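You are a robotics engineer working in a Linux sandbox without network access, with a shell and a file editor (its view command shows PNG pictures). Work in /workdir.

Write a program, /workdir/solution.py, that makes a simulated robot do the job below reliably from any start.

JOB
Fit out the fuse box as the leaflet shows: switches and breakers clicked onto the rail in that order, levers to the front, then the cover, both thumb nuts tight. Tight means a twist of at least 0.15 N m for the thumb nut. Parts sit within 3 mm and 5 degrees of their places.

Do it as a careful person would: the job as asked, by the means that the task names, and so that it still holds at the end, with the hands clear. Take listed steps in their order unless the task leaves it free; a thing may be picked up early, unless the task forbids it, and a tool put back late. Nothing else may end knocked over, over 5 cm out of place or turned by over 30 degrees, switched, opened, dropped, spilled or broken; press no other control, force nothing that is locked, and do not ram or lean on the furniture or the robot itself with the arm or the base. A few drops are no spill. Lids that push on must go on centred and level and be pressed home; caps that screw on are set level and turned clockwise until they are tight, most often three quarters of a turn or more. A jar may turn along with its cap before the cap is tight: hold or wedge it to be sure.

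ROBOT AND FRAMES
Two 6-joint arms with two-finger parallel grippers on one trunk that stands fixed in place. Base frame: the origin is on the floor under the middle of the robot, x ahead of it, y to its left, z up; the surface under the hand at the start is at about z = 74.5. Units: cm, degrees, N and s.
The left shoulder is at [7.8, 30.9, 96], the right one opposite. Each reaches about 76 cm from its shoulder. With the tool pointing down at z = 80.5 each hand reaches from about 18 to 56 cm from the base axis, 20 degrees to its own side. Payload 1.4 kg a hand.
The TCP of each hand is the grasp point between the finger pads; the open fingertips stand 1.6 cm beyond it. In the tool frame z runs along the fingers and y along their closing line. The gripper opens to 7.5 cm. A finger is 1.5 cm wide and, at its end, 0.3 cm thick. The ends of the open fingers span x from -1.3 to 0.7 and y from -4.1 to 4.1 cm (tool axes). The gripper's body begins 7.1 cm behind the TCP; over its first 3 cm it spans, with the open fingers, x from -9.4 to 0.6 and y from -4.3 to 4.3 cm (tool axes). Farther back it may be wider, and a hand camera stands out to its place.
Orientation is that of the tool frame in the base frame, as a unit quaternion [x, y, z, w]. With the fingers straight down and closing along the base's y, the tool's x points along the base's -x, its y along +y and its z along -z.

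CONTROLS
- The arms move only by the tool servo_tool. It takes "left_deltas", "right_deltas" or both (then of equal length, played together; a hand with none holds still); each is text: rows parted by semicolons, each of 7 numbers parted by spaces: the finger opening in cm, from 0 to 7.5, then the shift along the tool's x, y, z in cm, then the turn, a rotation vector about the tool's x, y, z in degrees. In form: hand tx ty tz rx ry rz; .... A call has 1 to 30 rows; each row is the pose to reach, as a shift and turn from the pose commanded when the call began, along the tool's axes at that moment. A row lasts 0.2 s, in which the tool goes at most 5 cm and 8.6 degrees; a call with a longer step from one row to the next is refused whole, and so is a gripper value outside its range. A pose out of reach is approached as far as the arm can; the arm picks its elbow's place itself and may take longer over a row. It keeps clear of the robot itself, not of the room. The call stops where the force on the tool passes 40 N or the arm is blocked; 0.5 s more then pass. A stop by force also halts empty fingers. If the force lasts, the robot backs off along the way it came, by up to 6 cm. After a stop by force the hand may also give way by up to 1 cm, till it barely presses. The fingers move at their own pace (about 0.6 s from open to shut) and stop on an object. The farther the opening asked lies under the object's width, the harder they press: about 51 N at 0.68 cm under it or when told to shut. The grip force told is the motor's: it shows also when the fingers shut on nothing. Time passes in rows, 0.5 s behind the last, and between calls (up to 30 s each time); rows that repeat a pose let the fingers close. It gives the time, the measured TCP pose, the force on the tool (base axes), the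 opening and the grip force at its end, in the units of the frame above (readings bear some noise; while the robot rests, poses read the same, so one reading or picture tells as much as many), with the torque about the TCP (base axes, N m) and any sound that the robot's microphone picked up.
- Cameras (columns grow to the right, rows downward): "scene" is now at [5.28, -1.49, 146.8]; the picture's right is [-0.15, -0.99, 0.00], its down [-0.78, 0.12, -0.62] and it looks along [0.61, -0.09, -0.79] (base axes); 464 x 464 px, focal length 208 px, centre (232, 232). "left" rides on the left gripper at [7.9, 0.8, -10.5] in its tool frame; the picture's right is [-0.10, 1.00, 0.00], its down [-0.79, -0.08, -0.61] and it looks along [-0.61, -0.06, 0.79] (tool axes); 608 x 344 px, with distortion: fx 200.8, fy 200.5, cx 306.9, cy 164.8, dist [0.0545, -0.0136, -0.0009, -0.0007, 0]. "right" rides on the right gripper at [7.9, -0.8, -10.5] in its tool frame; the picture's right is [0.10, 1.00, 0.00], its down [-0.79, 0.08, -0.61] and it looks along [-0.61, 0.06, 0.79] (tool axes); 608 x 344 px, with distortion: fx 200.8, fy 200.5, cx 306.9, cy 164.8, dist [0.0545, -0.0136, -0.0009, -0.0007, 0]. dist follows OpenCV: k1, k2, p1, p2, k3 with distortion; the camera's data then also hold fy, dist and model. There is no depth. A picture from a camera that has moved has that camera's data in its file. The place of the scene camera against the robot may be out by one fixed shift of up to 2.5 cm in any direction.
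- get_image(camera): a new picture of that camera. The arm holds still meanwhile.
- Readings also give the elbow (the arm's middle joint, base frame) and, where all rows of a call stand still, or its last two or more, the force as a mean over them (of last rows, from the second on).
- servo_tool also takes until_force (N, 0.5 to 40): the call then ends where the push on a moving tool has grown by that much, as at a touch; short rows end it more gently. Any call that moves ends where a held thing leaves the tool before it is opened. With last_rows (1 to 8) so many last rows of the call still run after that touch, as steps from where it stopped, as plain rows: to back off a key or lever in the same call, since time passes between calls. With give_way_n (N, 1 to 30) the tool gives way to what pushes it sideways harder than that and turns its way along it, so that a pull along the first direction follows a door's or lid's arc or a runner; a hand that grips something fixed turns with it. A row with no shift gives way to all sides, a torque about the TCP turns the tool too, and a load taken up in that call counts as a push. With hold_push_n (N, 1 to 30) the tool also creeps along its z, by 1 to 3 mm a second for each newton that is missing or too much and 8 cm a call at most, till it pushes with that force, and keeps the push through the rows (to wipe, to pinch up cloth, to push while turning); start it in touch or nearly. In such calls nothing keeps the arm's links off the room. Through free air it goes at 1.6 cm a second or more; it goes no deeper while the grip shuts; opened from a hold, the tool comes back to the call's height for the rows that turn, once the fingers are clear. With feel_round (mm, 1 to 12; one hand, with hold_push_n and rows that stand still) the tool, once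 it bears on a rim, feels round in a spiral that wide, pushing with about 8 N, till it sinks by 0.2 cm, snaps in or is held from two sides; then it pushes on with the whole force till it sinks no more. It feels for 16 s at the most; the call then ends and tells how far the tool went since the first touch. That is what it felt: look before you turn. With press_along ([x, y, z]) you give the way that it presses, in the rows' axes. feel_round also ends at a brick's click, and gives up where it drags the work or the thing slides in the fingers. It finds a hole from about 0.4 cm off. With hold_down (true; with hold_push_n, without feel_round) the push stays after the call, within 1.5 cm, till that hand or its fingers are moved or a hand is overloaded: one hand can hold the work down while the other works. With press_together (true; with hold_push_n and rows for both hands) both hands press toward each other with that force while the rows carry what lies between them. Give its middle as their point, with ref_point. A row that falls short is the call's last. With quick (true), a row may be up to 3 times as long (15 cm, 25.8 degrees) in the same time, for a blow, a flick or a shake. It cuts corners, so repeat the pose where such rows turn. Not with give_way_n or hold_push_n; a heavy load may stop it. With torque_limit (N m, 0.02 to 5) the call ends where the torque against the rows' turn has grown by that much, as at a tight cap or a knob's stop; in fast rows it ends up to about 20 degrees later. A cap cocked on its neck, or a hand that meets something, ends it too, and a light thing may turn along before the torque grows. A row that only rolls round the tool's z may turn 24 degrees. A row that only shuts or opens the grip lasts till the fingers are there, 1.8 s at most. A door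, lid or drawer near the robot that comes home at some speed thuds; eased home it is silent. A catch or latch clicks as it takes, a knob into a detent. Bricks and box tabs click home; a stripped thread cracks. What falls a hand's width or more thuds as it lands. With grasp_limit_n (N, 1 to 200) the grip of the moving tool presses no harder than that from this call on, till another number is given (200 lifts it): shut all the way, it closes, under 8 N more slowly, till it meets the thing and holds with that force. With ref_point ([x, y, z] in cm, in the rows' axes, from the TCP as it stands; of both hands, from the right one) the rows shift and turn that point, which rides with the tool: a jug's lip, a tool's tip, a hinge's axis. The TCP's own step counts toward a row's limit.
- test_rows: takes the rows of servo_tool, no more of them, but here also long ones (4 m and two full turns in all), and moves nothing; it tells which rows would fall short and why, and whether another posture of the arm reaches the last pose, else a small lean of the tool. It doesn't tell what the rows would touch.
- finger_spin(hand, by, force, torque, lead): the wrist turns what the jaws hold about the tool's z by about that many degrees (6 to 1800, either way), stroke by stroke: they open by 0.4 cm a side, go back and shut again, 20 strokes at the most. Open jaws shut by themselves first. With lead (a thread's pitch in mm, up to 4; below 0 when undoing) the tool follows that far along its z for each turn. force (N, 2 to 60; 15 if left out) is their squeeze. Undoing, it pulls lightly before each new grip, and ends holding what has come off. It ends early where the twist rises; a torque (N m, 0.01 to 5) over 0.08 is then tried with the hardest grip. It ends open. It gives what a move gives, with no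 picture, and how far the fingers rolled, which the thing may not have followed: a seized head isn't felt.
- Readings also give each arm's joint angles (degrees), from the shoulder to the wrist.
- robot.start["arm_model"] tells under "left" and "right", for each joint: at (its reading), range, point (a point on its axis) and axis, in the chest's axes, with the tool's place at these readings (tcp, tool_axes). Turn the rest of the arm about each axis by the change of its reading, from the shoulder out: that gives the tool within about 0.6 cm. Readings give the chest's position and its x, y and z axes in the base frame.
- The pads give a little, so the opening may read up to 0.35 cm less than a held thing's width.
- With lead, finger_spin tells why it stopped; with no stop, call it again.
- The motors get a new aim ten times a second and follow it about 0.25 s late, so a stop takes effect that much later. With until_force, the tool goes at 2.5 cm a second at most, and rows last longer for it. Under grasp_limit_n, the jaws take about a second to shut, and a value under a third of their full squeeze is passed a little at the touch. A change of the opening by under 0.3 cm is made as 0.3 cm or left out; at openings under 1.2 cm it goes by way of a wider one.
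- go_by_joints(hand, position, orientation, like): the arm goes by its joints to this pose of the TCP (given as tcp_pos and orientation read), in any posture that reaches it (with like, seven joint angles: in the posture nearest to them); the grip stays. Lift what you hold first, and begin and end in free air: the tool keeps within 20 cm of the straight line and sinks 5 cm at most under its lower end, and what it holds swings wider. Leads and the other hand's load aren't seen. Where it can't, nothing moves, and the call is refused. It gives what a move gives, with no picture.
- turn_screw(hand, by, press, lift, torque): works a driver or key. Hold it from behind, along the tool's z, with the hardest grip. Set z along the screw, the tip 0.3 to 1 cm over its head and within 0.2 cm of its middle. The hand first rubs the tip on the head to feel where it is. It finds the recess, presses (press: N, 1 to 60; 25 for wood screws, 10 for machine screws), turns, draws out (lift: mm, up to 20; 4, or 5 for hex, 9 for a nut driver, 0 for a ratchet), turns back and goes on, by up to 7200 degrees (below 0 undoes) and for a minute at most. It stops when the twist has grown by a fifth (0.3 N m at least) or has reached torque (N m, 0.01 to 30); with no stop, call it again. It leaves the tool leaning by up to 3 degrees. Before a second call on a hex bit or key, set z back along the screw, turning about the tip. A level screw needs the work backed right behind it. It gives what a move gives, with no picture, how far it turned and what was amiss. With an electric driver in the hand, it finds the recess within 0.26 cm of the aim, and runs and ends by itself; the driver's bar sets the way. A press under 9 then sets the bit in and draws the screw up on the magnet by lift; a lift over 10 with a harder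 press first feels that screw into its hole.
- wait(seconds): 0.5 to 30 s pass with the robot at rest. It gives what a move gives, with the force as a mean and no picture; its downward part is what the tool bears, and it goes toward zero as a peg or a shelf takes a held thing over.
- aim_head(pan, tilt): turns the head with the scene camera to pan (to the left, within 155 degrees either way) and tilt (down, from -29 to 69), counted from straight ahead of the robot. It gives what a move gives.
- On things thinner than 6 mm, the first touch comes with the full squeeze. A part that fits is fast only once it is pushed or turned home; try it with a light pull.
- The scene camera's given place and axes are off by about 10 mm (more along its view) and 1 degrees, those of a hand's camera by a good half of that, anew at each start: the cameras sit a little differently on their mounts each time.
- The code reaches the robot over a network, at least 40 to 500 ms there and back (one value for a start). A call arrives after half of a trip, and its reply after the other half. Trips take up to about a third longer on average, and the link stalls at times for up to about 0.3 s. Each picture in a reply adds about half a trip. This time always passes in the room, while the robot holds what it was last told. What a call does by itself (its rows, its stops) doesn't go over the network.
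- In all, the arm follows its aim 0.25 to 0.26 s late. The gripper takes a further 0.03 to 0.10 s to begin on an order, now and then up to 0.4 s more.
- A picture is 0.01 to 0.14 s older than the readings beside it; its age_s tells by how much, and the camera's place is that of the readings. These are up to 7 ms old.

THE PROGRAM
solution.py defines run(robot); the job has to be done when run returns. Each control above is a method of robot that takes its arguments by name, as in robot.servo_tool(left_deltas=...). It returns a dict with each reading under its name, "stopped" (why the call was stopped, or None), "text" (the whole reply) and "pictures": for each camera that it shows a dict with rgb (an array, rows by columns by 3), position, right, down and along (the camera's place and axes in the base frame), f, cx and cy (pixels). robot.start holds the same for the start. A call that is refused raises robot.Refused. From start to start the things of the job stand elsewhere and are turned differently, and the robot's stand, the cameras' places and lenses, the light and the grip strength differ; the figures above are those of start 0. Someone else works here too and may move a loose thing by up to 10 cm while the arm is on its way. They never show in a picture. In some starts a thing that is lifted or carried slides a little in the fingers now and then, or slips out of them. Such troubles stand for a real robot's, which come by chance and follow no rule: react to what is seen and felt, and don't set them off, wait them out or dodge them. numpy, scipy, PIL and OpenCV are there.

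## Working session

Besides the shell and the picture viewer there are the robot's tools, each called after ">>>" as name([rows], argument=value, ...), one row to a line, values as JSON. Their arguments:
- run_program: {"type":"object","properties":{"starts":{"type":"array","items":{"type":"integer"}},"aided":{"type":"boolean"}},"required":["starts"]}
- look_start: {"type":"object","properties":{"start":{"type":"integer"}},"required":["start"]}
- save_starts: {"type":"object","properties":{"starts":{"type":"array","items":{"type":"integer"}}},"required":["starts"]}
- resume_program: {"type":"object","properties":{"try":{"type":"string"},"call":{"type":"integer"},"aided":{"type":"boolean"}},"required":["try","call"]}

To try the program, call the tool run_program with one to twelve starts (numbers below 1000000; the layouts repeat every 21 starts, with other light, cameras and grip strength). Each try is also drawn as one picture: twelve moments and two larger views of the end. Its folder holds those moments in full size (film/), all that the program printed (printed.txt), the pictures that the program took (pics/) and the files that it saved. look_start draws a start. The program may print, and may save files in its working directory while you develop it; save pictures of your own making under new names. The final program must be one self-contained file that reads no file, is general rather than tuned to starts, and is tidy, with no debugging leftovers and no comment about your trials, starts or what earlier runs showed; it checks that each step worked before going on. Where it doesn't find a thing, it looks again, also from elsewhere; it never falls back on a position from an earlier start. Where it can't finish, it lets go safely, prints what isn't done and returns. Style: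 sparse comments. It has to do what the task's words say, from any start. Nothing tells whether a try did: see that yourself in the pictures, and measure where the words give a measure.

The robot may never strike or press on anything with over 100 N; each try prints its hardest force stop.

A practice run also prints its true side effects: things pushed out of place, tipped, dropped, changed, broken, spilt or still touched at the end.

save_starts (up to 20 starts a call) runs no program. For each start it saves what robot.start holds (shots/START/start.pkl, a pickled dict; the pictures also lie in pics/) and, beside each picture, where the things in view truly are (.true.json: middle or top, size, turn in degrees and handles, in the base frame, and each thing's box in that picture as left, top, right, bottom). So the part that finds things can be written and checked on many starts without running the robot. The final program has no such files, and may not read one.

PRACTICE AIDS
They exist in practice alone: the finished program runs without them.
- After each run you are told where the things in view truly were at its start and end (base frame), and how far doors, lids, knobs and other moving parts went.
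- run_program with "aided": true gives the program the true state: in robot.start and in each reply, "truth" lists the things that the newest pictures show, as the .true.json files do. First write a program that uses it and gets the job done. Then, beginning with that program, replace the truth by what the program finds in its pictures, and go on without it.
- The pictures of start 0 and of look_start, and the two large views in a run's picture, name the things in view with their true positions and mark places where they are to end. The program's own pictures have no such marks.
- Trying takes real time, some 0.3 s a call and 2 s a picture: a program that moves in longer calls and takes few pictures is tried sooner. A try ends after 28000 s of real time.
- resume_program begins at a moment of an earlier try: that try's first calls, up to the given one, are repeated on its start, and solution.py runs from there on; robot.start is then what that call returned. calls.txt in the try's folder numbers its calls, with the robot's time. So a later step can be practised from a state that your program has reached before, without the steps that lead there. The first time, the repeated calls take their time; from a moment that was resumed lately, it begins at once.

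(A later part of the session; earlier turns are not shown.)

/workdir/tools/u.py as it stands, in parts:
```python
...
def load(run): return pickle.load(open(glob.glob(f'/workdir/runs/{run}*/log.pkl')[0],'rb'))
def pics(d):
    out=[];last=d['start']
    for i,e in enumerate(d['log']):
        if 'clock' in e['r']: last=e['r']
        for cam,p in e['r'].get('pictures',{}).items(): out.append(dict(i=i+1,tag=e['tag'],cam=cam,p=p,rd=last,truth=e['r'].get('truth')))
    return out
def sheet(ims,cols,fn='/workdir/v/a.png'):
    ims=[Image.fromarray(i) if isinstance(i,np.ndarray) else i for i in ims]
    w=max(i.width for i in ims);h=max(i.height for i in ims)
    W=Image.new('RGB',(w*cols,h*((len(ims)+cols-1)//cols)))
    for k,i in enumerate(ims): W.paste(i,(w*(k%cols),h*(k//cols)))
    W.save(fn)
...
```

View /workdir/v/a.png

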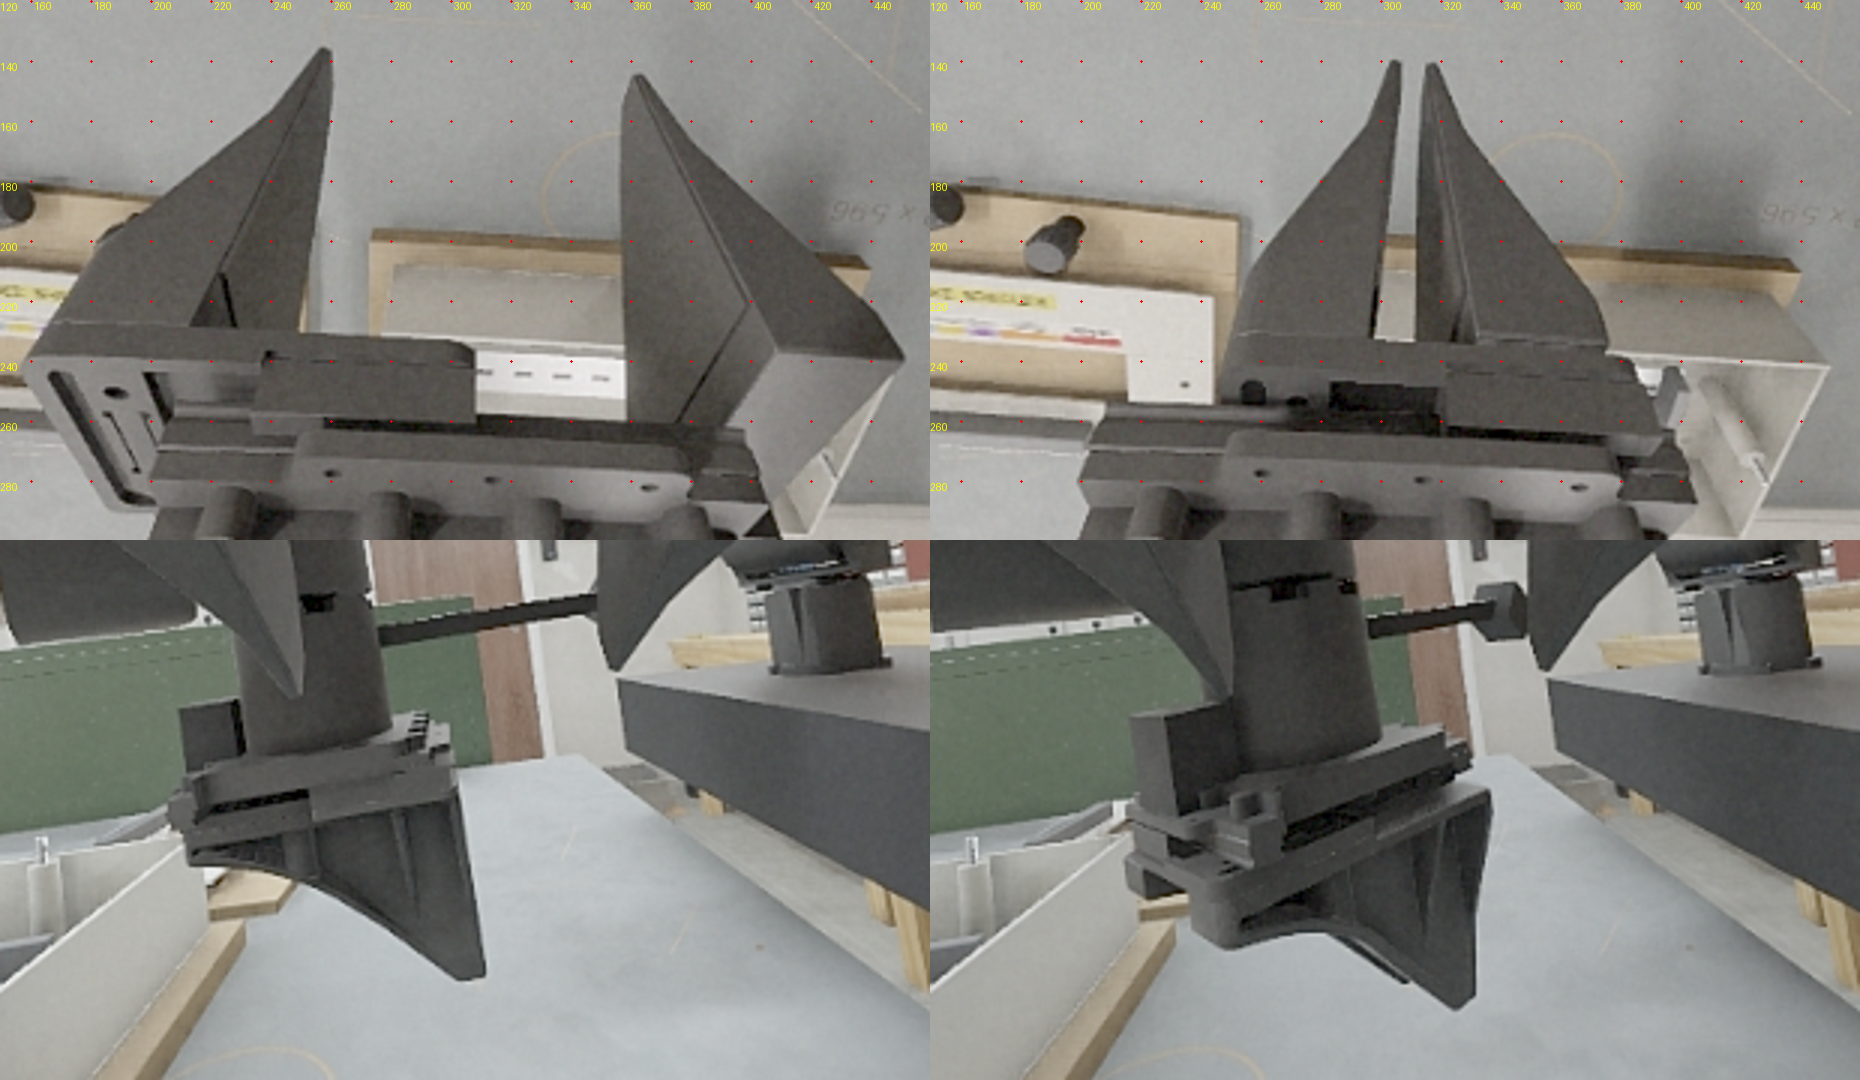

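```bash
cd /workdir; mkdir -p src; cat > src/a_geom.py <<'E'
"""Fits out the fuse box: switches and breakers, cover, thumb nuts. Lengths are in cm."""
import itertools

import cv2
import numpy as np
from scipy.spatial.transform import Rotation

X, Y, Z = np.eye(3)
DEG = np.pi / 180


# ---------------------------------------------------------------- poses

def unit(v):
    return v / (np.linalg.norm(v, axis=-1, keepdims=True) + 1e-12)


def pose(turn=None, place=(0, 0, 0)):
    T = np.eye(4)
    if turn is not None:
        T[:3, :3] = turn
    T[:3, 3] = place
    return T


def rot(vector):
    return cv2.Rodrigues(np.asarray(vector, float))[0]


def rotvec(turn):
    return Rotation.from_matrix(turn).as_rotvec()


def shift(x=0.0, y=0.0, z=0.0):
    return pose(None, (x, y, z))


def spin(axis, degrees, about=(0, 0, 0)):
    turn = rot(np.asarray(axis) * degrees * DEG)
    return pose(turn, about - turn @ about)


def inv(T):
    return pose(T[:3, :3].T, -T[:3, :3].T @ T[:3, 3])


def carry(T, points):
    return np.asarray(points, float) @ T[:3, :3].T + T[:3, 3]


def nudged(T, step):
    """T shifted by step[:3] and turned about its own origin by step[3:], in the outer axes."""
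    return pose(rot(step[3:]) @ T[:3, :3], T[:3, 3] + step[:3])


def gap(T, goal):
    return np.r_[goal[:3, 3] - T[:3, 3], rotvec(goal[:3, :3] @ T[:3, :3].T)]


def apart(T, goal):
    step = gap(T, goal)
    return np.linalg.norm(step[:3]), np.linalg.norm(step[3:]) / DEG


def yaw_of(T):
    return np.arctan2(T[1, 0] - T[0, 1], T[0, 0] + T[1, 1]) / DEG


def tilt_of(T):
    return np.arccos(np.clip(T[2, 2], -1, 1)) / DEG


def standing(x, y, z, yaw=0.0):
    return shift(x, y, z) @ spin(Z, yaw)
E
cat > src/b_shape.py <<'E'


# ---------------------------------------------------------------- solid models

class Shape:
    """Blocks and upright cylinders, each given as (x range, y range, z range, colour, is round)."""

    def __init__(self, solids, spacing=0.45):
        self.solids = solids
        spans = np.sort(np.array([s[:3] for s in solids], float), axis=2)
        self.lo, self.hi = spans[:, :, 0], spans[:, :, 1]
        self.colour = np.array([s[3] for s in solids], float)
        self.round = np.array([len(s) > 4 for s in solids])
        self.spacing = spacing
        marks = [m for i in range(len(solids)) for m in self._fixed_marks(i)]
        self.marks = np.array(marks)

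    def _steps(self, length):
        n = max(1, int(round(length / self.spacing / (1 + length / 25))))
        return (np.arange(n) + 0.5) / n

    def _fixed_marks(self, i):
        """Rows of: solid, place within its bounds (0 to 1), direction of the edge."""
        size = self.hi[i] - self.lo[i]
        levels = (1,) if size[2] < 0.05 else (0, 1)
        if self.round[i]:
            for a, w in itertools.product(2 * np.pi * self._steps(max(2.8, np.pi * size[0])), levels):
                yield i, 0.5 + np.cos(a) / 2, 0.5 + np.sin(a) / 2, w, -np.sin(a), np.cos(a), 0
            return
        for side, w in itertools.product((0, 1), levels):
            yield from ((i, t, side, w, 1, 0, 0) for t in self._steps(size[0]))
            yield from ((i, side, t, w, 0, 1, 0) for t in self._steps(size[1]))
            if size[2] > 0.35:
                yield from ((i, side, w, t, 0, 0, 1) for t in self._steps(size[2]))

    def marks_from(self, eye):
        marks = [self.marks]
        for i in np.flatnonzero(self.round & (self.hi[:, 2] - self.lo[:, 2] > 0.35)):
            size = self.hi[i] - self.lo[i]
            to = (eye - self.lo[i] - size / 2)[:2]
            half = np.arccos(min(1.0, size[0] / 2 / (np.linalg.norm(to) + 1e-9)))
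            for a in np.arctan2(to[1], to[0]) + np.array([-half, half]):
                marks.append([(i, 0.5 + np.cos(a) / 2, 0.5 + np.sin(a) / 2, t, 0, 0, 1)
                              for t in self._steps(size[2])])
        return np.vstack(marks)

    def points(self, marks):
        i = marks[:, 0].astype(int)
        return self.lo[i] + marks[:, 1:4] * (self.hi[i] - self.lo[i])

    def cast(self, eye, rays):
        """For each ray: how far along it the first solid lies, that solid, and the face's axis."""
        n = len(rays)
        depth, solid, face = np.full(n, np.inf), np.zeros(n, int), np.zeros(n, int)
        slope = 1 / np.where(np.abs(rays) < 1e-9, 1e-9, rays)
        a, b = (self.lo.min(0) - eye) * slope, (self.hi.max(0) - eye) * slope
        some = np.flatnonzero(np.minimum(a, b).max(1) <= np.maximum(a, b).min(1))
        if not len(some):
            return depth, solid, face
        rays, slope = rays[some], slope[some].T[:, :, None].astype(np.float32)
        a = (self.lo - eye).T[:, None].astype(np.float32) * slope
        b = (self.hi - eye).T[:, None].astype(np.float32) * slope
        near, far = np.minimum(a, b), np.maximum(a, b)
        r = self.round
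        if r.any():
            off = eye[:2] - (self.lo[r, :2] + self.hi[r, :2]) / 2
            square = (rays[:, :2] ** 2).sum(1)[:, None] + 1e-12
            mid = -rays[:, :2] @ off.T / square
            rest = mid ** 2 - ((off ** 2).sum(1) - (self.hi[r, 0] - self.lo[r, 0]) ** 2 / 4) / square
            half = np.where(rest > 0, np.sqrt(np.abs(rest)), -1)
            near[:2, :, r], far[:2, :, r] = mid - half, mid + half
        enter = near.max(0)
        enter[(enter > far.min(0)) | (enter <= 0)] = np.inf
        first, each = enter.argmin(1), np.arange(len(some))
        depth[some], solid[some], face[some] = enter[each, first], first, near[:, each, first].argmax(0)
        return depth, solid, face


def cast_all(bodies, rays):
    """Depth, colour and face normal along camera rays; bodies are (shape, pose in the camera)."""
    depth = np.full(len(rays), 1e4)
    colour, normal = np.tile(np.array(TABLE, float), (len(rays), 1)), np.zeros((len(rays), 3))
    for shape, T in bodies:
        t, solid, face = shape.cast(inv(T)[:3, 3], rays @ T[:3, :3])
        hit = t < depth
        depth[hit], colour[hit], normal[hit] = t[hit], shape.colour[solid[hit]], T[:3, :3].T[face[hit]]
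    return depth, colour, normal
E
cat > tools/dims.py <<'E'
TABLE=(125,125,125);WHITE=(185,182,175);WOOD=(160,122,78);DARK=(50,50,52);GREY=(85,85,88);STEEL=(150,150,152);BRASS=(150,112,40)
TINT=dict(red=(185,50,45),orange=(215,120,40),purple=(130,70,165),yellow=(210,175,40),blue=(45,90,175),black=(50,50,50),green=(50,150,75))
ORDER=['red','orange','purple','yellow','blue','black','green']
BOXD=dict(bz=1.2,wx=7.5,wy=13.5,wt=.3,wz=6.7,fz=1.5,rx=1.75,ry=9.5,rz=2.3,sx=2.2,sy0=8.2,sy1=9.,sz=3.8,slp=2.4,slw=.25,sll=.6,py=11.6,pr=.65,pz=6.7,str=.25,tx0=5.8,tx1=7.,ty0=1,ty1=9,tz=2.2,ux0=6.05,ux1=6.75,uy0=1.3,uy1=8.7,uz=2.9,cx=0)
def box_s(d):
    g=type('g',(),d);c=g.cx
    s=[((-9,9),(-15,15),(0,g.bz),WOOD),((-g.wx,g.wx),(-g.wy,g.wy),(g.bz,g.fz),WHITE),((c-g.rx,c+g.rx),(-g.ry,g.ry),(g.rz-.04,g.rz),STEEL)]
    for k,t in((1,'green'),(-1,'blue')):
        s+=[((k*g.wx,k*(g.wx-g.wt)),(-g.wy,g.wy),(g.fz,g.wz),WHITE),((-g.wx+g.wt,g.wx-g.wt),(k*g.wy,k*(g.wy-g.wt)),(g.fz,g.wz),WHITE),
            ((c-g.sx,c+g.sx),(k*g.sy0,k*g.sy1),(g.rz,g.sz),GREY),((c-g.pr,c+g.pr),(k*g.py-g.pr,k*g.py+g.pr),(g.fz,g.pz),WHITE,1),((c-g.str,c+g.str),(k*g.py-g.str,k*g.py+g.str),(g.pz,8.4),STEEL,1),
            ((g.tx0,g.tx1),(k*g.ty0,k*g.ty1),(g.fz,g.tz),tuple(.6*x for x in TINT[t])),((g.ux0,g.ux1),(k*g.uy0,k*g.uy1),(g.tz,g.uz),BRASS)]
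    s+=[((c-g.slw,c+g.slw),(k*g.slp-g.sll,k*g.slp+g.sll),(g.rz,g.rz+.01),DARK) for k in range(-3,4)]
    return s
COVD=dict(t=.3,w0=-2.35,w1=2.35,wy=8.25,hx=0,hy=11.6,hr=.4,b0=4.3,b1=5.3,by=5.5,lx0=-3.5,lx1=-2.8,lg=.1,kx0=-6.7,kx1=-5.3,ky=4,pit=1.8)
def cover_s(d):
    g=type('g',(),d);z=(0,g.t);top=(g.t,g.t+.01)
    s=[((-7.5,g.w0),(-13.5,13.5),z,WHITE),((g.w1,7.5),(-13.5,13.5),z,WHITE),((g.b0,g.b1),(-g.by,g.by),(g.t,1.9),GREY),((g.kx0,g.kx1),(-g.ky,g.ky),top,(200,180,70))]
    for k in(1,-1): s+=[((g.w0,g.w1),(k*g.wy,k*13.5),z,WHITE),((g.hx-g.hr,g.hx+g.hr),(k*g.hy-g.hr,k*g.hy+g.hr),top,DARK,1)]
    y=4.5*g.pit
    for n in ORDER:
        w=g.pit*(2 if n in('red','orange') else 1)
        s.append(((g.lx0,g.lx1),(y-w+g.lg,y-g.lg),top,TINT[n]));y-=w
    return s
BRKD=dict(sh=4.8,nx=2.25,nz=6.6,gx=1.8,gz=.5,l0=-1.7,l1=-.8,lm=.25,p0=.7,p1=2.05,pm=.12,scx=3.2,scr=.35,dw=0,L=4.1,top=7.3)
def brk_s(d,name,o=(0,0,0)):
    g=type('g',(),d);h=(1.8 if name in('red','orange') else .9)+g.dw;y=(-h,h)
    s=[((-g.L,g.L),y,(g.gz,g.sh),WHITE),((-g.nx,g.nx),y,(g.sh,g.nz),WHITE),((g.l0,g.l1),(-h+g.lm,h-g.lm),(g.nz,g.top),TINT[name]),((g.p0,g.p1),(-h+g.pm,h-g.pm),(g.nz,g.nz+.01),TINT[name])]
    for k in(1,-1):
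        s.append(((k*g.gx,k*g.L),y,(0,g.gz),WHITE))
        for c in((-.9,.9) if h>1 else (0,)): s.append(((k*g.scx-g.scr,k*g.scx+g.scr),(c-g.scr,c+g.scr),(g.sh,g.sh+.01),DARK,1))
    return [tuple((a[0]+o[i],a[1]+o[i]) for i,a in enumerate(b[:3]))+b[3:] for b in s]
BRDD=dict(BRKD,bt=.8,stx=1.7,sty=10.5)
SEAT=dict(red=(5.8,-7.5),blue=(5.8,0),orange=(5.8,7.5),black=(-5.8,-8.5),purple=(-5.8,-3),green=(-5.8,2.8),yellow=(-5.8,8.5))
def board_s(d):
    g=type('g',(),d)
    s=[((-11,11),(-11,11),(0,g.bt),WOOD)]+[((k*5.8-g.stx,k*5.8+g.stx),(-g.sty,g.sty),(g.bt,1.6),WOOD) for k in(1,-1)]
    for n,(x,y) in SEAT.items(): s+=brk_s(d,n,(x,y,1.1))
    return s
E
cat > src/d_view.py <<'E'


# ---------------------------------------------------------------- pictures

class View:
    """A picture as an ideal pinhole camera would have taken it."""

    def __init__(self, picture):
        image = np.asarray(picture["rgb"], np.float32)
        h, w = image.shape[:2]
        self.f, self.centre = picture["f"], np.array([picture["cx"], picture["cy"]]) - 0.5
        self.free = np.ones((h, w), np.uint8)
        if picture.get("dist") is not None:
            ideal = np.array([[self.f, 0, self.centre[0]], [0, self.f, self.centre[1]], [0, 0, 1]])
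            lens = ideal.copy()
            lens[1, 1] = picture.get("fy", self.f)
            maps = cv2.initUndistortRectifyMap(lens, np.asarray(picture["dist"], float), None, ideal, (w, h), cv2.CV_32FC1)
            image = cv2.remap(image, *maps, cv2.INTER_CUBIC, borderMode=cv2.BORDER_REPLICATE)
            self.free = cv2.remap(self.free, *maps, cv2.INTER_NEAREST)
        self.free = cv2.erode(self.free, np.ones((5, 5), np.uint8), borderValue=0)
        self.image = self._balanced(np.clip(image, 0, 255))

    @staticmethod
    def _balanced(image):
        pixels = cv2.blur(image, (5, 5))[::4, ::4].reshape(-1, 3)
        pixels = pixels[pixels.mean(1) >= np.median(pixels.mean(1))] + 1
        tints = pixels / pixels.mean(1, keepdims=True)
        cast = np.median(tints, axis=0)
        for _ in range(3):
            off = np.linalg.norm(tints - cast, axis=1)
            cast = tints[off <= np.median(off)].mean(0)
        return (image * (140 / np.median(pixels) / cast)).astype(np.float32)

    def pixels(self, points):
        return self.f * points[..., :2] / np.maximum(points[..., 2:], 0.5) + self.centre

    def rays(self, pixels):
        pixels = np.asarray(pixels, float)
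        return np.concatenate([(pixels - self.centre) / self.f, np.ones(pixels.shape[:-1] + (1,))], -1)

    def shows(self, pixels):
        h, w = self.free.shape
        u, v = np.clip(np.rint(pixels), 0, (w - 1, h - 1)).astype(int).T
        return self.free[v, u].T > 0

    def hide(self, points, margin):
        hull = cv2.convexHull(np.rint(np.clip(self.pixels(points), -3000, 3000)).astype(np.int32))
        cv2.fillConvexPoly(self.free, hull, 0)
        cv2.polylines(self.free, [hull], True, 0, 2 * margin)

    def sample(self, pixels, image=None):
        grid = pixels.reshape(len(pixels), -1, 2).astype(np.float32)
        found = cv2.remap(self.image if image is None else image, grid, None, cv2.INTER_LINEAR,
                          borderMode=cv2.BORDER_REPLICATE)
        return found.reshape(pixels.shape[:-1] + (-1,))

    def across(self, points, directions):
        """Pixels of edge points and the edges' normals in the picture."""
        at = self.pixels(points)
        along = unit(self.pixels(points + 0.01 * directions) - at)
        return at, along[:, ::-1] * (-1, 1)

    def find_edges(self, at, normal, step, reach):
        """Offset and strength of the best edge on each normal; step is the expected change of colour, or 0."""
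        offsets = np.arange(-np.ceil(reach) - 1.5, np.ceil(reach) + 1.6, 0.5)
        along = normal[:, ::-1] * (1, -1)
        grid = (at[:, None, None] + offsets[:, None, None] * normal[:, None, None]
                + np.array([[-1.3], [0], [1.3]]) * along[:, None, None])
        profile = self.sample(grid).mean(2) @ OPPONENT
        change = (profile[:, 4:] - profile[:, :-4] + profile[:, 3:-1] - profile[:, 1:-3]) / 1.5
        known = np.abs(step).any(1)
        strength = np.where(known[:, None], np.einsum("nsc,nc->ns", change, step), np.linalg.norm(change, axis=2))
        left, mid, right = strength[:, :-2], strength[:, 1:-1], strength[:, 2:]
        offsets = offsets[3:-3]
        merit = np.where((mid >= left) & (mid > right) & (mid > 0), np.sqrt(np.abs(mid)), 0)
        merit = merit * np.exp(-0.5 * (offsets / reach) ** 2)
        each, best = np.arange(len(at)), merit.argmax(1)
        left, mid, right = left[each, best], mid[each, best], right[each, best]
        fine = np.clip(0.25 * (right - left) / np.maximum(2 * mid - left - right, 1e-6), -0.25, 0.25)
        return offsets[best] + fine, np.where(merit[each, best] > 0, mid, 0)

    def slopes(self, points, normal, origin):
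        """How edge points move along their normals per shift and turn about origin (camera axes)."""
        g = np.c_[normal, -(normal * points[:, :2]).sum(1) / points[:, 2]] * self.f / points[:, 2:]
        return np.c_[g, np.cross(points - origin, g)]


OPPONENT = np.array([[1 / 3, 1 / 3, 1 / 3], [0.7, -0.7, 0], [0.45, 0.45, -0.9]], np.float32).T


class Outline:
    """The edges that a shape at pose T (camera frame) shows among other bodies."""

    def __init__(self, view, shape, T, others=()):
        marks = shape.marks_from(inv(T)[:3, 3])
        points = carry(T, shape.points(marks))
        keep = (points[:, 2] > 3) & view.shows(view.pixels(points))
        keep &= np.linalg.norm(np.cross(unit(points), marks[:, 4:] @ T[:3, :3].T), axis=1) > 0.25
        marks, points = marks[keep], points[keep]
        bodies = [(shape, T)] + list(others)
        keep = cast_all(bodies, points / points[:, 2:])[0] > points[:, 2] - 0.06
        marks, points = marks[keep], points[keep]
        at, normal = view.across(points, marks[:, 4:] @ T[:3, :3].T)
        (d0, c0, n0), (d1, c1, n1) = (cast_all(bodies, view.rays(at + k * normal)) for k in (-0.9, 0.9))
        step = (c1 - c0) @ OPPONENT
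        sure = (np.abs(step[:, 0]) > 62) | (np.linalg.norm(step[:, 1:], axis=1) > 25)
        step[:, 0] *= np.where(np.abs(step[:, 0]) > 66, 1, 0.4)
        keep = (np.abs(step[:, 0]) > 5) | sure | (np.abs((n0 * n1).sum(1)) < 0.7) | (np.abs(d0 - d1) > 0.9)
        keep &= np.minimum(d0, d1) > points[:, 2] - 1.2
        self.marks, self.sure = marks[keep], sure[keep]
        self.points, self.directions = shape.points(self.marks), self.marks[:, 4:]
        self.step = (unit(step) * sure[:, None])[keep]

    def match(self, view, T, reach):
        """Slopes, offsets and weights of the edges found near this outline at pose T."""
        points = carry(T, self.points)
        if not len(points):
            return np.zeros((0, 6)), np.zeros(0), np.zeros(0)
        at, normal = view.across(points, self.directions @ T[:3, :3].T)
        offset, strength = view.find_edges(at, normal, self.step, reach)
        weight = np.clip((strength - 3.5) / 14, 0, 1) * np.where(self.sure, 1, 0.5) * view.shows(at)
        return view.slopes(points, normal, T[:3, 3]), offset, weight

    def scores(self, view, turns, places, blur):
        """How well each of many poses agrees with the blurred picture."""
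        some = np.flatnonzero(self.sure) if blur > 1.5 and self.sure.sum() > 20 else np.arange(len(self.sure))
        some = some[np.linspace(0, len(some) - 1, min(len(some), 300)).astype(int)]
        points = self.points[some] @ turns.transpose(0, 2, 1) + places[:, None]
        at = view.pixels(points)
        along = unit(view.pixels(points + 0.01 * self.directions[some] @ turns.transpose(0, 2, 1)) - at)
        side = along[..., ::-1] * (-1, 1) * (0.6 + blur)
        image = cv2.GaussianBlur(view.image, (0, 0), 0.7 * blur) @ OPPONENT
        change = view.sample(at + side, image) - view.sample(at - side, image)
        size = np.linalg.norm(change, axis=2)
        agree = (change * self.step[some]).sum(2)
        agree = np.where(self.sure[some], agree * np.abs(agree) / (size + 1e-6), 0.35 * size)
        return (agree / (size + 20) * view.shows(at)).mean(1)


def robust(offset, scale):
    return np.clip(1 - (offset / scale) ** 2, 0, 1) ** 2


def search(view, shape, T, spread, others=(), blurs=(5, 3.5, 2.5, 1.8, 1.2, 0.9), count=500):
    """Best pose near T; spread is a matrix that maps unit noise to steps in camera axes."""
    outline = Outline(view, shape, T, others)
    if len(outline.points) < 10:
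        return T
    random = np.random.default_rng(0)
    kept, width = np.zeros((1, spread.shape[1])), 1.0
    for k, blur in enumerate(blurs):
        n = count * (4 if k == 0 else 1)
        tries = kept[random.integers(len(kept), size=n)] + width * random.normal(size=(n, kept.shape[1]))
        tries = np.vstack([kept, tries])
        steps = tries @ spread.T
        score = outline.scores(view, Rotation.from_rotvec(steps[:, 3:]).as_matrix() @ T[:3, :3],
                               T[:3, 3] + steps[:, :3], blur)
        score -= 0.001 * (tries ** 2).sum(1)
        kept, width = tries[np.argsort(-score)[:20]], width * (0.4 if k == 0 else 0.62)
    return nudged(T, spread @ kept[0])


class Fit:
    """A shape's pose in the camera, refined on the picture's edges; prior is an information matrix."""

    def __init__(self, view, shape, T, others=(), prior=None, expected=None, reaches=(4, 3, 2, 1.5)):
        prior = np.diag([0.3] * 3 + [30] * 3) if prior is None else prior
        expected = T if expected is None else expected
        for k, reach in enumerate(reaches):
            if k in (0, len(reaches) - 2):
                outline = Outline(view, shape, T, others)
            slopes, offset, weight = outline.match(view, T, reach)
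            step, pull = np.zeros(6), prior @ gap(T, expected)
            for scale in (2, 1.4, 1, 0.8):
                w = weight * robust(offset - slopes @ step, scale * reach)
                self.information = (slopes.T * w) @ slopes
                step = np.linalg.solve(self.information + prior, (slopes.T * w) @ offset + pull)
            T = nudged(T, step)
        self.T, self.outline = T, outline
        self.hits = (np.abs(offset - slopes @ step) < 0.9) & (weight > 0.1)
        self.count = int(outline.sure.sum())
        self.quality = self.hits[outline.sure].sum() / max(self.count, 12)
E
cat > tools/fing.py <<'E'
import sys;sys.path.insert(0,'/workdir/tools')
from u import *
from dims import *
for f in('a_geom','b_shape','d_view'): exec(open(f'/workdir/src/{f}.py').read())
def tool(rd,side): return pose(Rotation.from_quat(rd[side+'_orientation']).as_matrix(),rd[side+'_tcp_pos'])
def campose(p): return pose(Rotation.from_matrix(np.array([p['right'],p['down'],p['along']]).T).as_matrix(),p['position'])
def draw(view,items,sc=2,box=None):
    im=np.clip(view.image*(.75+.25*view.free[...,None]),0,255).astype(np.uint8)
    im=cv2.resize(im,None,fx=sc,fy=sc,interpolation=cv2.INTER_CUBIC)
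    for pts,ok in items:
        for (u,v),o in zip((view.pixels(pts)+.5)*sc-.5,np.broadcast_to(ok,len(pts))):
            if abs(u)<1e4 and abs(v)<1e4: cv2.circle(im,(int(u*16),int(v*16)),12,(0,255,0) if o else (255,0,0),-1,cv2.LINE_AA,4)
    if box: im=im[int(box[1]*sc):int(box[3]*sc),int(box[0]*sc):int(box[2]*sc)]
    return im
E
cat > tools/fba.py <<'E'
exec(open('/workdir/tools/fing.py').read())
import os
groups={}
nom={'left':[],'right':[]}
for s in os.listdir('/workdir/shots'):
    d=pickle.load(open(f'/workdir/shots/{s}/start.pkl','rb'))
    for side in nom:
        groups[(int(s),side)]=[(View(d['pictures'][side]),7.5)]
        nom[side].append(inv(tool(d,side))@campose(d['pictures'][side]))
for k in nom:
    nom[k]=pose(Rotation.from_matrix([T[:3,:3] for T in nom[k]]).mean().as_matrix(),np.mean([T[:3,3] for T in nom[k]],0));print(k,np.round(nom[k],4).tolist())
for s in(2,6,7,11):
    for p in pics(load(f'006_start{s}')):
        if p['tag'][0]=='f': groups[(s,p['cam'])].append((View(p['p']),p['rd'][p['cam']+'_grip_width']))
# vertices: inner: 0 tip rear,1 tip front,2,3 ; outer 4 tip,5 kink,6,7
V=np.array([[.7,0,1.6],[-.3,0,1.6],[-2.5,.05,-.6],[-4.5,.1,-2.4],[.7,.25,1.6],[.7,.55,-.6],[.7,1.85,-4.0],[.7,2.05,-5.2]])
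E=[(0,1,1,2),(1,2,1,8),(2,3,1,8),(4,0,1,1),(5,4,1,6),(6,5,1,12),(7,6,1,3)]
def pts(V,g):
    P=[];D=[];I=[]
    for k in(1,-1):
        W=V*[1,k,1]+[0,k*g/2,0]
        for j,(a,b,sg,n) in enumerate(E):
            t=(np.arange(n)+1)/(n+1)
            P.append(W[a]+t[:,None]*(W[b]-W[a]));D.append(np.tile(unit(W[b]-W[a])*k,(n,1)));I+=[j]*n
    return np.vstack(P),np.vstack(D),np.array(I)
M={}
rng=np.random.default_rng(0)
for key,vs in groups.items():
    T=inv(nom[key[1]]);P,D,I=pts(V,7.5);o=Outline.__new__(Outline);o.points,o.directions,o.sure=P,D,np.ones(len(P),bool);o.step=np.tile([1.,0,0],(len(P),1))
    best=np.zeros(3)
    for bl,w in((4,.6),(2.5,.25),(1.5,.1)):
        t=best+w*rng.normal(size=(1500,3));sc=o.scores(vs[0][0],np.tile(T[:3,:3],(1500,1,1)),T[:3,3]+t,bl);best=t[sc.argmax()]
    M[key]=nudged(T,np.r_[best,0,0,0])
keys=list(groups);V0=V.copy();nv=V.size
for it,reach in enumerate([5,5,4,4,3,3,2,2,1.5,1.5,1.5]):
    n=nv+6*len(keys);H=np.zeros((n,n));b=np.zeros(n);res=[];qs=[]
    for gi,key in enumerate(keys):
        T=M[key];idx=np.r_[np.arange(nv),nv+6*gi+np.arange(6)];q=[]
        for view,g in groups[key]:
            P,D,I=pts(V,g);Pc=carry(T,P);at,nm=view.across(Pc,D@T[:3,:3].T)
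            off,st=view.find_edges(at,nm,np.tile([1.,0,0],(len(P),1)),reach)
            w=np.clip((st-4)/15,0,1)*robust(off,reach*1.2)*4
            if g<3: w[I<3]*=(np.sign(P[I<3,1])*(P[I<3,1]-inv(T)[1,3])>.6)
            S=view.slopes(Pc,nm,T[:3,3])
            Jv=np.array([((pts(V+1e-3*e.reshape(V.shape),g)[0]-P)@T[:3,:3].T*S[:,:3]).sum(1)*1e3 for e in np.eye(nv)]).T
            J=np.c_[Jv,S];H[np.ix_(idx,idx)]+=(J.T*w)@J;b[idx]+=(J.T*w)@off;res+=list(off[w>1]);q.append(np.mean(w>1))
        qs.append(np.mean(q))
        Pr=np.diag([1/.4**2,1/.4**2,1/.7**2]+[1/(.6*DEG)**2]*3);i=idx[nv:]
        H[np.ix_(i,i)]+=Pr;b[i]+=Pr@gap(T,inv(nom[key[1]]))
    pw=np.full(V.shape,2.);pw[:,2]=1e4;pw[1,2]=1e4
    H[np.arange(nv),np.arange(nv)]+=pw.ravel();b[:nv]+=(pw*(V0-V)).ravel()
    x=np.linalg.solve(H,b);V=V+x[:nv].reshape(V.shape)
    for gi,key in enumerate(keys): M[key]=nudged(M[key],x[nv+6*gi:nv+6*gi+6])
print(np.std(res),np.round(V,3).tolist(),np.sort(qs)[:8])
G=np.array([np.r_[inv(nom[k[1]])[:3,:3]@(inv(M[k])[:3,3]-nom[k[1]][:3,3]),gap(M[k],inv(nom[k[1]]))[3:]/DEG] for k in keys]);print(G.mean(0),G.std(0),np.abs(G).max(0))
for k,g in zip(keys,G):
    if len(groups[k])>1: print(k,g)
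pickle.dump((M,nom),open('/workdir/tools/mounts.pkl','wb'))
sheet([draw(v,[(carry(M[k],pts(V,g)[0]),1)],3,(170,110,450,250)) for k in[(11,'right'),(7,'left')] for v,g in groups[k][1::2]],2)
E
time python3 tools/fba.py
```

```text
left [[-0.0978, -0.787, -0.6092, 7.9282], [0.9952, -0.0776, -0.0595, 0.7726], [-0.0004, -0.6121, 0.7908, -10.3555], [0.0, 0.0, 0.0, 1.0]]
right [[0.0973, -0.7872, -0.609, 7.9139], [0.9953, 0.077, 0.0596, -0.7741], [-0.0, -0.6119, 0.7909, -10.5367], [0.0, 0.0, 0.0, 1.0]]
0.21223345077338543 [[0.821, -0.071, 1.619], [-0.664, -0.035, 1.627], [-2.794, 0.069, -0.595], [-4.435, 0.195, -2.4], [0.553, 0.311, 1.604], [0.49, 0.733, -0.658], [0.531, 2.084, -4.002], [0.599, 2.489, -5.2]] [0.21 0.57 0.59 0.74 0.75 0.76 0.76 0.76]
[-0.07 -0.1   0.34 -0.05 -0.04 -0.01] [0.35 0.3  0.77 0.37 0.24 0.32] [1.06 0.81 1.8  1.21 0.65 0.96]
(2, 'left') [ 0.11 -0.21  1.26  0.27  0.54 -0.34]
(2, 'right') [-0.13 -0.25  1.02 -0.55 -0.33  0.04]
(11, 'left') [ 0.04  0.11 -0.47  0.1  -0.49 -0.23]
(11, 'right') [-0.3  -0.01 -0.67 -0.48  0.07  0.09]
(6, 'left') [ 1.06  0.48 -1.8  -1.21 -0.65  0.29]
(6, 'right') [-0.08  0.13 -0.38 -0.11  0.51  0.31]
(7, 'left') [-0.17 -0.28  0.36  0.33 -0.27 -0.54]
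(7, 'right') [ 0.12  0.06  1.63  0.39  0.34 -0.15]
real	0m12.782s
user	0m12.333s
sys	0m1.010s
```

View /workdir/v/a.png

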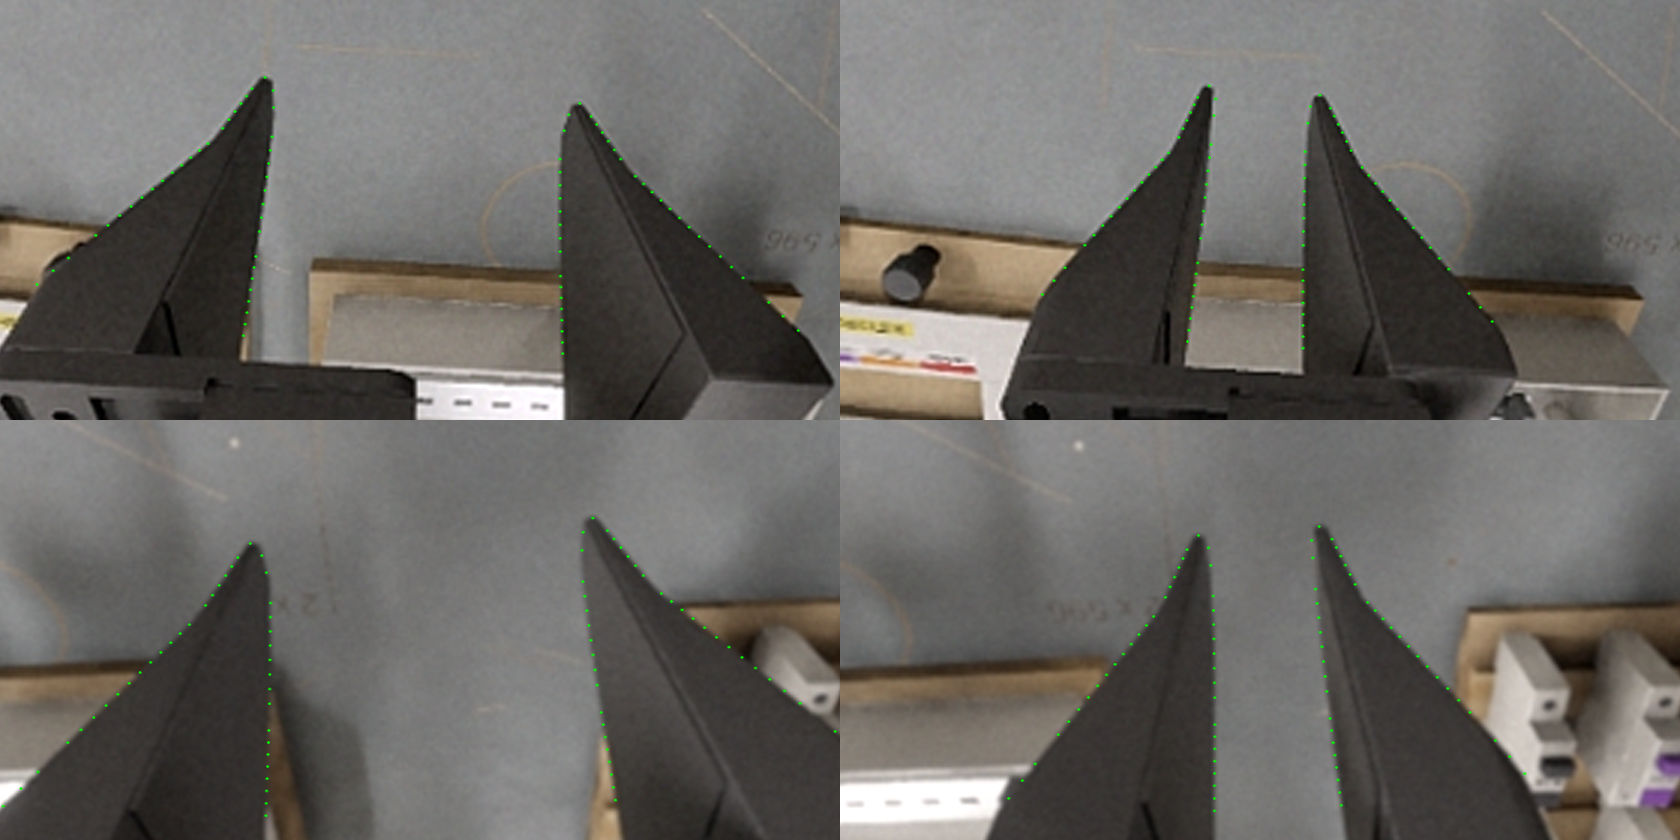

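```bash
cd /workdir; cat > src/e_hand.py <<'E'


# Corners of a finger's outline in the tool frame, y counted from the pad, and samples per edge.
FINGER = np.array([[0.6, 2.49, -5.2], [0.53, 2.08, -4.0], [0.49, 0.73, -0.66], [0.55, 0.31, 1.6], [0.82, -0.07, 1.62],
                   [-0.66, -0.035, 1.63], [-2.79, 0.07, -0.6], [-4.44, 0.195, -2.4]])
FINGER_SAMPLES = (3, 12, 6, 1, 2, 8, 8)


class Fingers(Outline):
    def __init__(self, opening):
        points, directions = [], []
        for side in (1, -1):
            corners = (FINGER + Y * opening / 2) * (1, side, 1)
            for a, b, n in zip(corners, corners[1:], FINGER_SAMPLES):
                points.append(np.linspace(a, b, n + 2)[1:-1])
                directions.append(np.tile(unit(b - a) * side, (n, 1)))
        self.points, self.directions = np.vstack(points), np.vstack(directions)
        self.sure = np.ones(len(self.points), bool)
        self.step = np.tile(X, (len(self.points), 1))


def hide_gripper(view, tool, opening):
    blade = np.vstack([FINGER[:3], FINGER[6:], [(0.8, 0, -0.6), (0.8, 0, -6), (-9, 0.3, -4.5), (-9, 2.5, -6)]])
    for side, part in itertools.product((1, -1), (blade, FINGER[2:7])):
        view.hide(carry(tool, (part + Y * opening / 2) * (1, side, 1)), 3)
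    half = max(5.0, opening / 2 + 2.6)
    view.hide(carry(tool, list(itertools.product((-9.4, 0.7), (-half, half), (-11, -5.2)))), 3)
E
cat >> tools/fing.py <<'E'
exec(open('/workdir/src/e_hand.py').read())
E
cat > tools/ba.py <<'E'
exec(open('/workdir/tools/fing.py').read())
M,nom=pickle.load(open('/workdir/tools/mounts.pkl','rb'))
what=sys.argv[1]
fn,D,W,tags={'box':(box_s,BOXD,standing(49,-7.5,74.5),['box']),'cover':(cover_s,COVD,standing(48.5,-40.5,76.6),['cover','up']),'board':(board_s,BRDD,standing(48.5,38.5,74.5),['brk'])}[what]
P=[p for p in pics(load('005')) if p['tag'] in tags]
if what=='board': P+=[p for p in pics(load('004')) if p['tag'] in('brk','brk2','brk4','brk5')]
D=dict(D);sh=Shape(fn(D))
under=Shape([((-12,8),(-14.5,14.5),(-2,-1.2),WOOD)])
oth=lambda T:[(under,T)] if what=='cover' else []
for p in P:
    side=p['cam'];v=p['v']=View(p['p']);m=M[(15,side)];hide_gripper(v,m,7.5)
    p['tool']=campose(p['p'])@inv(nom[side])
    T=m@inv(p['tool'])@W
    r=T[:3,3]-m[:3,3];S=np.zeros((6,6));S[:3,:3]=np.eye(3)*.5;S[3:,3:]=np.eye(3)*2.5*DEG;S[:3,3:]=np.cross(np.eye(3)*2.5*DEG,r).T
    T=search(v,sh,T,S,oth(T));f=Fit(v,sh,T,oth(T),reaches=(6,5,4,3,3));p['T']=f.T
names=list(D);D0=dict(D);fs=1
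if len(sys.argv)>2:
  for reach in [6,6,5,5,4,4,3,3,2,2,2,1.5,1.5,1.5]:
    nv=len(names)+1;n=nv+6*len(P);H=np.zeros((n,n));b=np.zeros(n);sh=Shape(fn(D));shs=[Shape(fn(dict(D,**{k:D[k]+1e-3})),spacing=100) for k in names];res=[]
    for gi,p in enumerate(P):
        T=p['T'];o=Outline(p['v'],sh,T,oth(T));S,off,w=o.match(p['v'],T,reach);w=w*robust(off,reach*1.2)
        Jv=np.array([((s.points(o.marks)-o.points)@T[:3,:3].T*S[:,:3]).sum(1)*1e3 for s in shs]).T
        at,nm=p['v'].across(carry(T,o.points),o.directions@T[:3,:3].T)
        J=np.c_[Jv,((at-p['v'].centre)*nm).sum(1)/p['v'].f,S];idx=np.r_[np.arange(nv),nv+6*gi+np.arange(6)]
        H[np.ix_(idx,idx)]+=(J.T*w)@J;b[idx]+=(J.T*w)@off;res+=list(off[w>.4])
    H[np.arange(nv-1),np.arange(nv-1)]+=20;H[nv-1,nv-1]+=float(sys.argv[2]) if reach<2.5 else 1e9
    x=np.linalg.solve(H,b)
    for k,dx in zip(names,x): D[k]+=dx
    for gi,p in enumerate(P): p['T']=nudged(p['T'],x[nv+6*gi:nv+6*gi+6]);p['v'].f+=x[nv-1]
  print(np.std(res),P[0]['v'].f,','.join(f'{k}={v:.3f}' for k,v in D.items()))
ims=[]
for p in P:
    f=Fit(p['v'],sh,p['T'],oth(p['T']),reaches=(2,1.5));ims.append(draw(p['v'],[(carry(f.T,f.outline.points),f.hits)],1.8,(70,0,570,220)))
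    true=W@inv(f.T)@M[(15,p['cam'])];g=gap(p['tool'],true)
    print(p['i'],p['tool'][:3,3],'q%.2f'%f.quality,g[:3],g[3:]/DEG,'tool:',p['tool'][:3,:3].T@g[:3],p['tool'][:3,:3].T@g[3:]/DEG,p['rd'][p['cam']+'_joint angles'])
sheet(ims[1:5],2)
E
time python3 tools/ba.py box 0.01
```

```text
0.30202004731288257 198.00226401386422 bz=1.454,wx=7.471,wy=13.533,wt=0.011,wz=7.023,fz=1.508,rx=1.732,ry=9.539,rz=2.499,sx=2.067,sy0=8.213,sy1=8.983,sz=4.448,slp=2.516,slw=0.246,sll=0.599,py=11.865,pr=0.702,pz=7.077,str=0.014,tx0=6.012,tx1=6.918,ty0=1.019,ty1=9.080,tz=2.804,ux0=6.016,ux1=7.084,uy0=1.445,uy1=8.889,uz=2.759,cx=0.011
26 [41.82 -8.06 91.67] q0.88 [ 0.35 -0.87 -0.11] [-2.43  2.46 -0.44] tool: [-0.34 -0.87  0.1 ] [2.44 2.46 0.46] [28.2, 44.0, 0.0, 58.2, 77.2, 89.5, 28.3]
28 [ 45.96 -10.97  88.73] q0.85 [ 0.11 -0.67 -0.06] [-1.98  2.55 -0.24] tool: [-0.11 -0.67  0.05] [1.99 2.54 0.25] [23.1, 51.7, 0.0, 51.2, 76.4, 89.5, 23.1]
30 [ 44.99 -13.88  88.21] q0.82 [ 0.16 -0.84 -0.09] [-2.01  2.59 -0.42] tool: [ 0.48 -0.71  0.09] [-0.38  3.25  0.41] [24.5, 46.8, 0.0, 61.1, 72.4, 90.2, -20.0]
32 [ 47.11 -14.14  88.37] q0.78 [ 0.32 -0.88 -0.13] [-2.11  3.67 -0.43] tool: [ 0.88 -0.32  0.13] [-3.66  2.13  0.43] [26.2, 45.6, 0.0, 62.9, 72.0, 90.1, -63.6]
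34 [ 47.14 -16.93  88.63] q0.74 [-0.05 -0.61 -0.3 ] [-1.82  3.69 -0.19] tool: [0.68 0.04 0.08] [-3.39  1.83  1.43] [15.6, 35.3, 0.0, 78.5, 60.8, 70.9, -73.3]
36 [ 40.98 -11.26  89.55] q0.79 [ 0.1  -0.96 -0.42] [-2.29  2.83 -0.43] tool: [ 0.05 -0.96  0.43] [ 2.29  2.84 -0.36] [29.2, 22.1, 0.0, 97.1, 43.7, 99.5, 27.4]
38 [ 36.02 -11.15  84.74] q0.72 [ 0.24 -1.19 -0.63] [-2.47  2.79 -0.25] tool: [ 0.1  -1.19  0.66] [ 2.27  2.79 -1.01] [36.1, 12.1, 0.0, 124.6, 18.6, 107.1, 32.6]
40 [ 37.86 -11.21  91.62] q0.84 [ 0.29 -0.68 -0.07] [-2.6   2.62 -0.2 ] tool: [-0.29 -0.68  0.07] [2.6  2.61 0.19] [27.3, 31.0, 0.0, 79.5, 69.2, 90.2, 27.4]
42 [48.77 -8.6  88.87] q0.73 [ 0.29 -0.39 -0.57] [-2.25  4.33 -0.19] tool: [-0.59  0.29  0.35] [ 3.86 -2.23  2.  ] [13.6, 40.2, 0.0, 78.8, 55.2, 65.9, 104.7]
44 [46.84 -1.73 89.66] q0.79 [ 0.56 -0.97 -0.7 ] [-2.56  4.49 -0.25] tool: [-1.15  0.55  0.32] [ 4.14 -2.54  1.78] [24.0, 39.9, 0.0, 75.8, 55.7, 71.7, 115.2]
real	0m6.727s
user	0m8.573s
sys	0m0.452s
```

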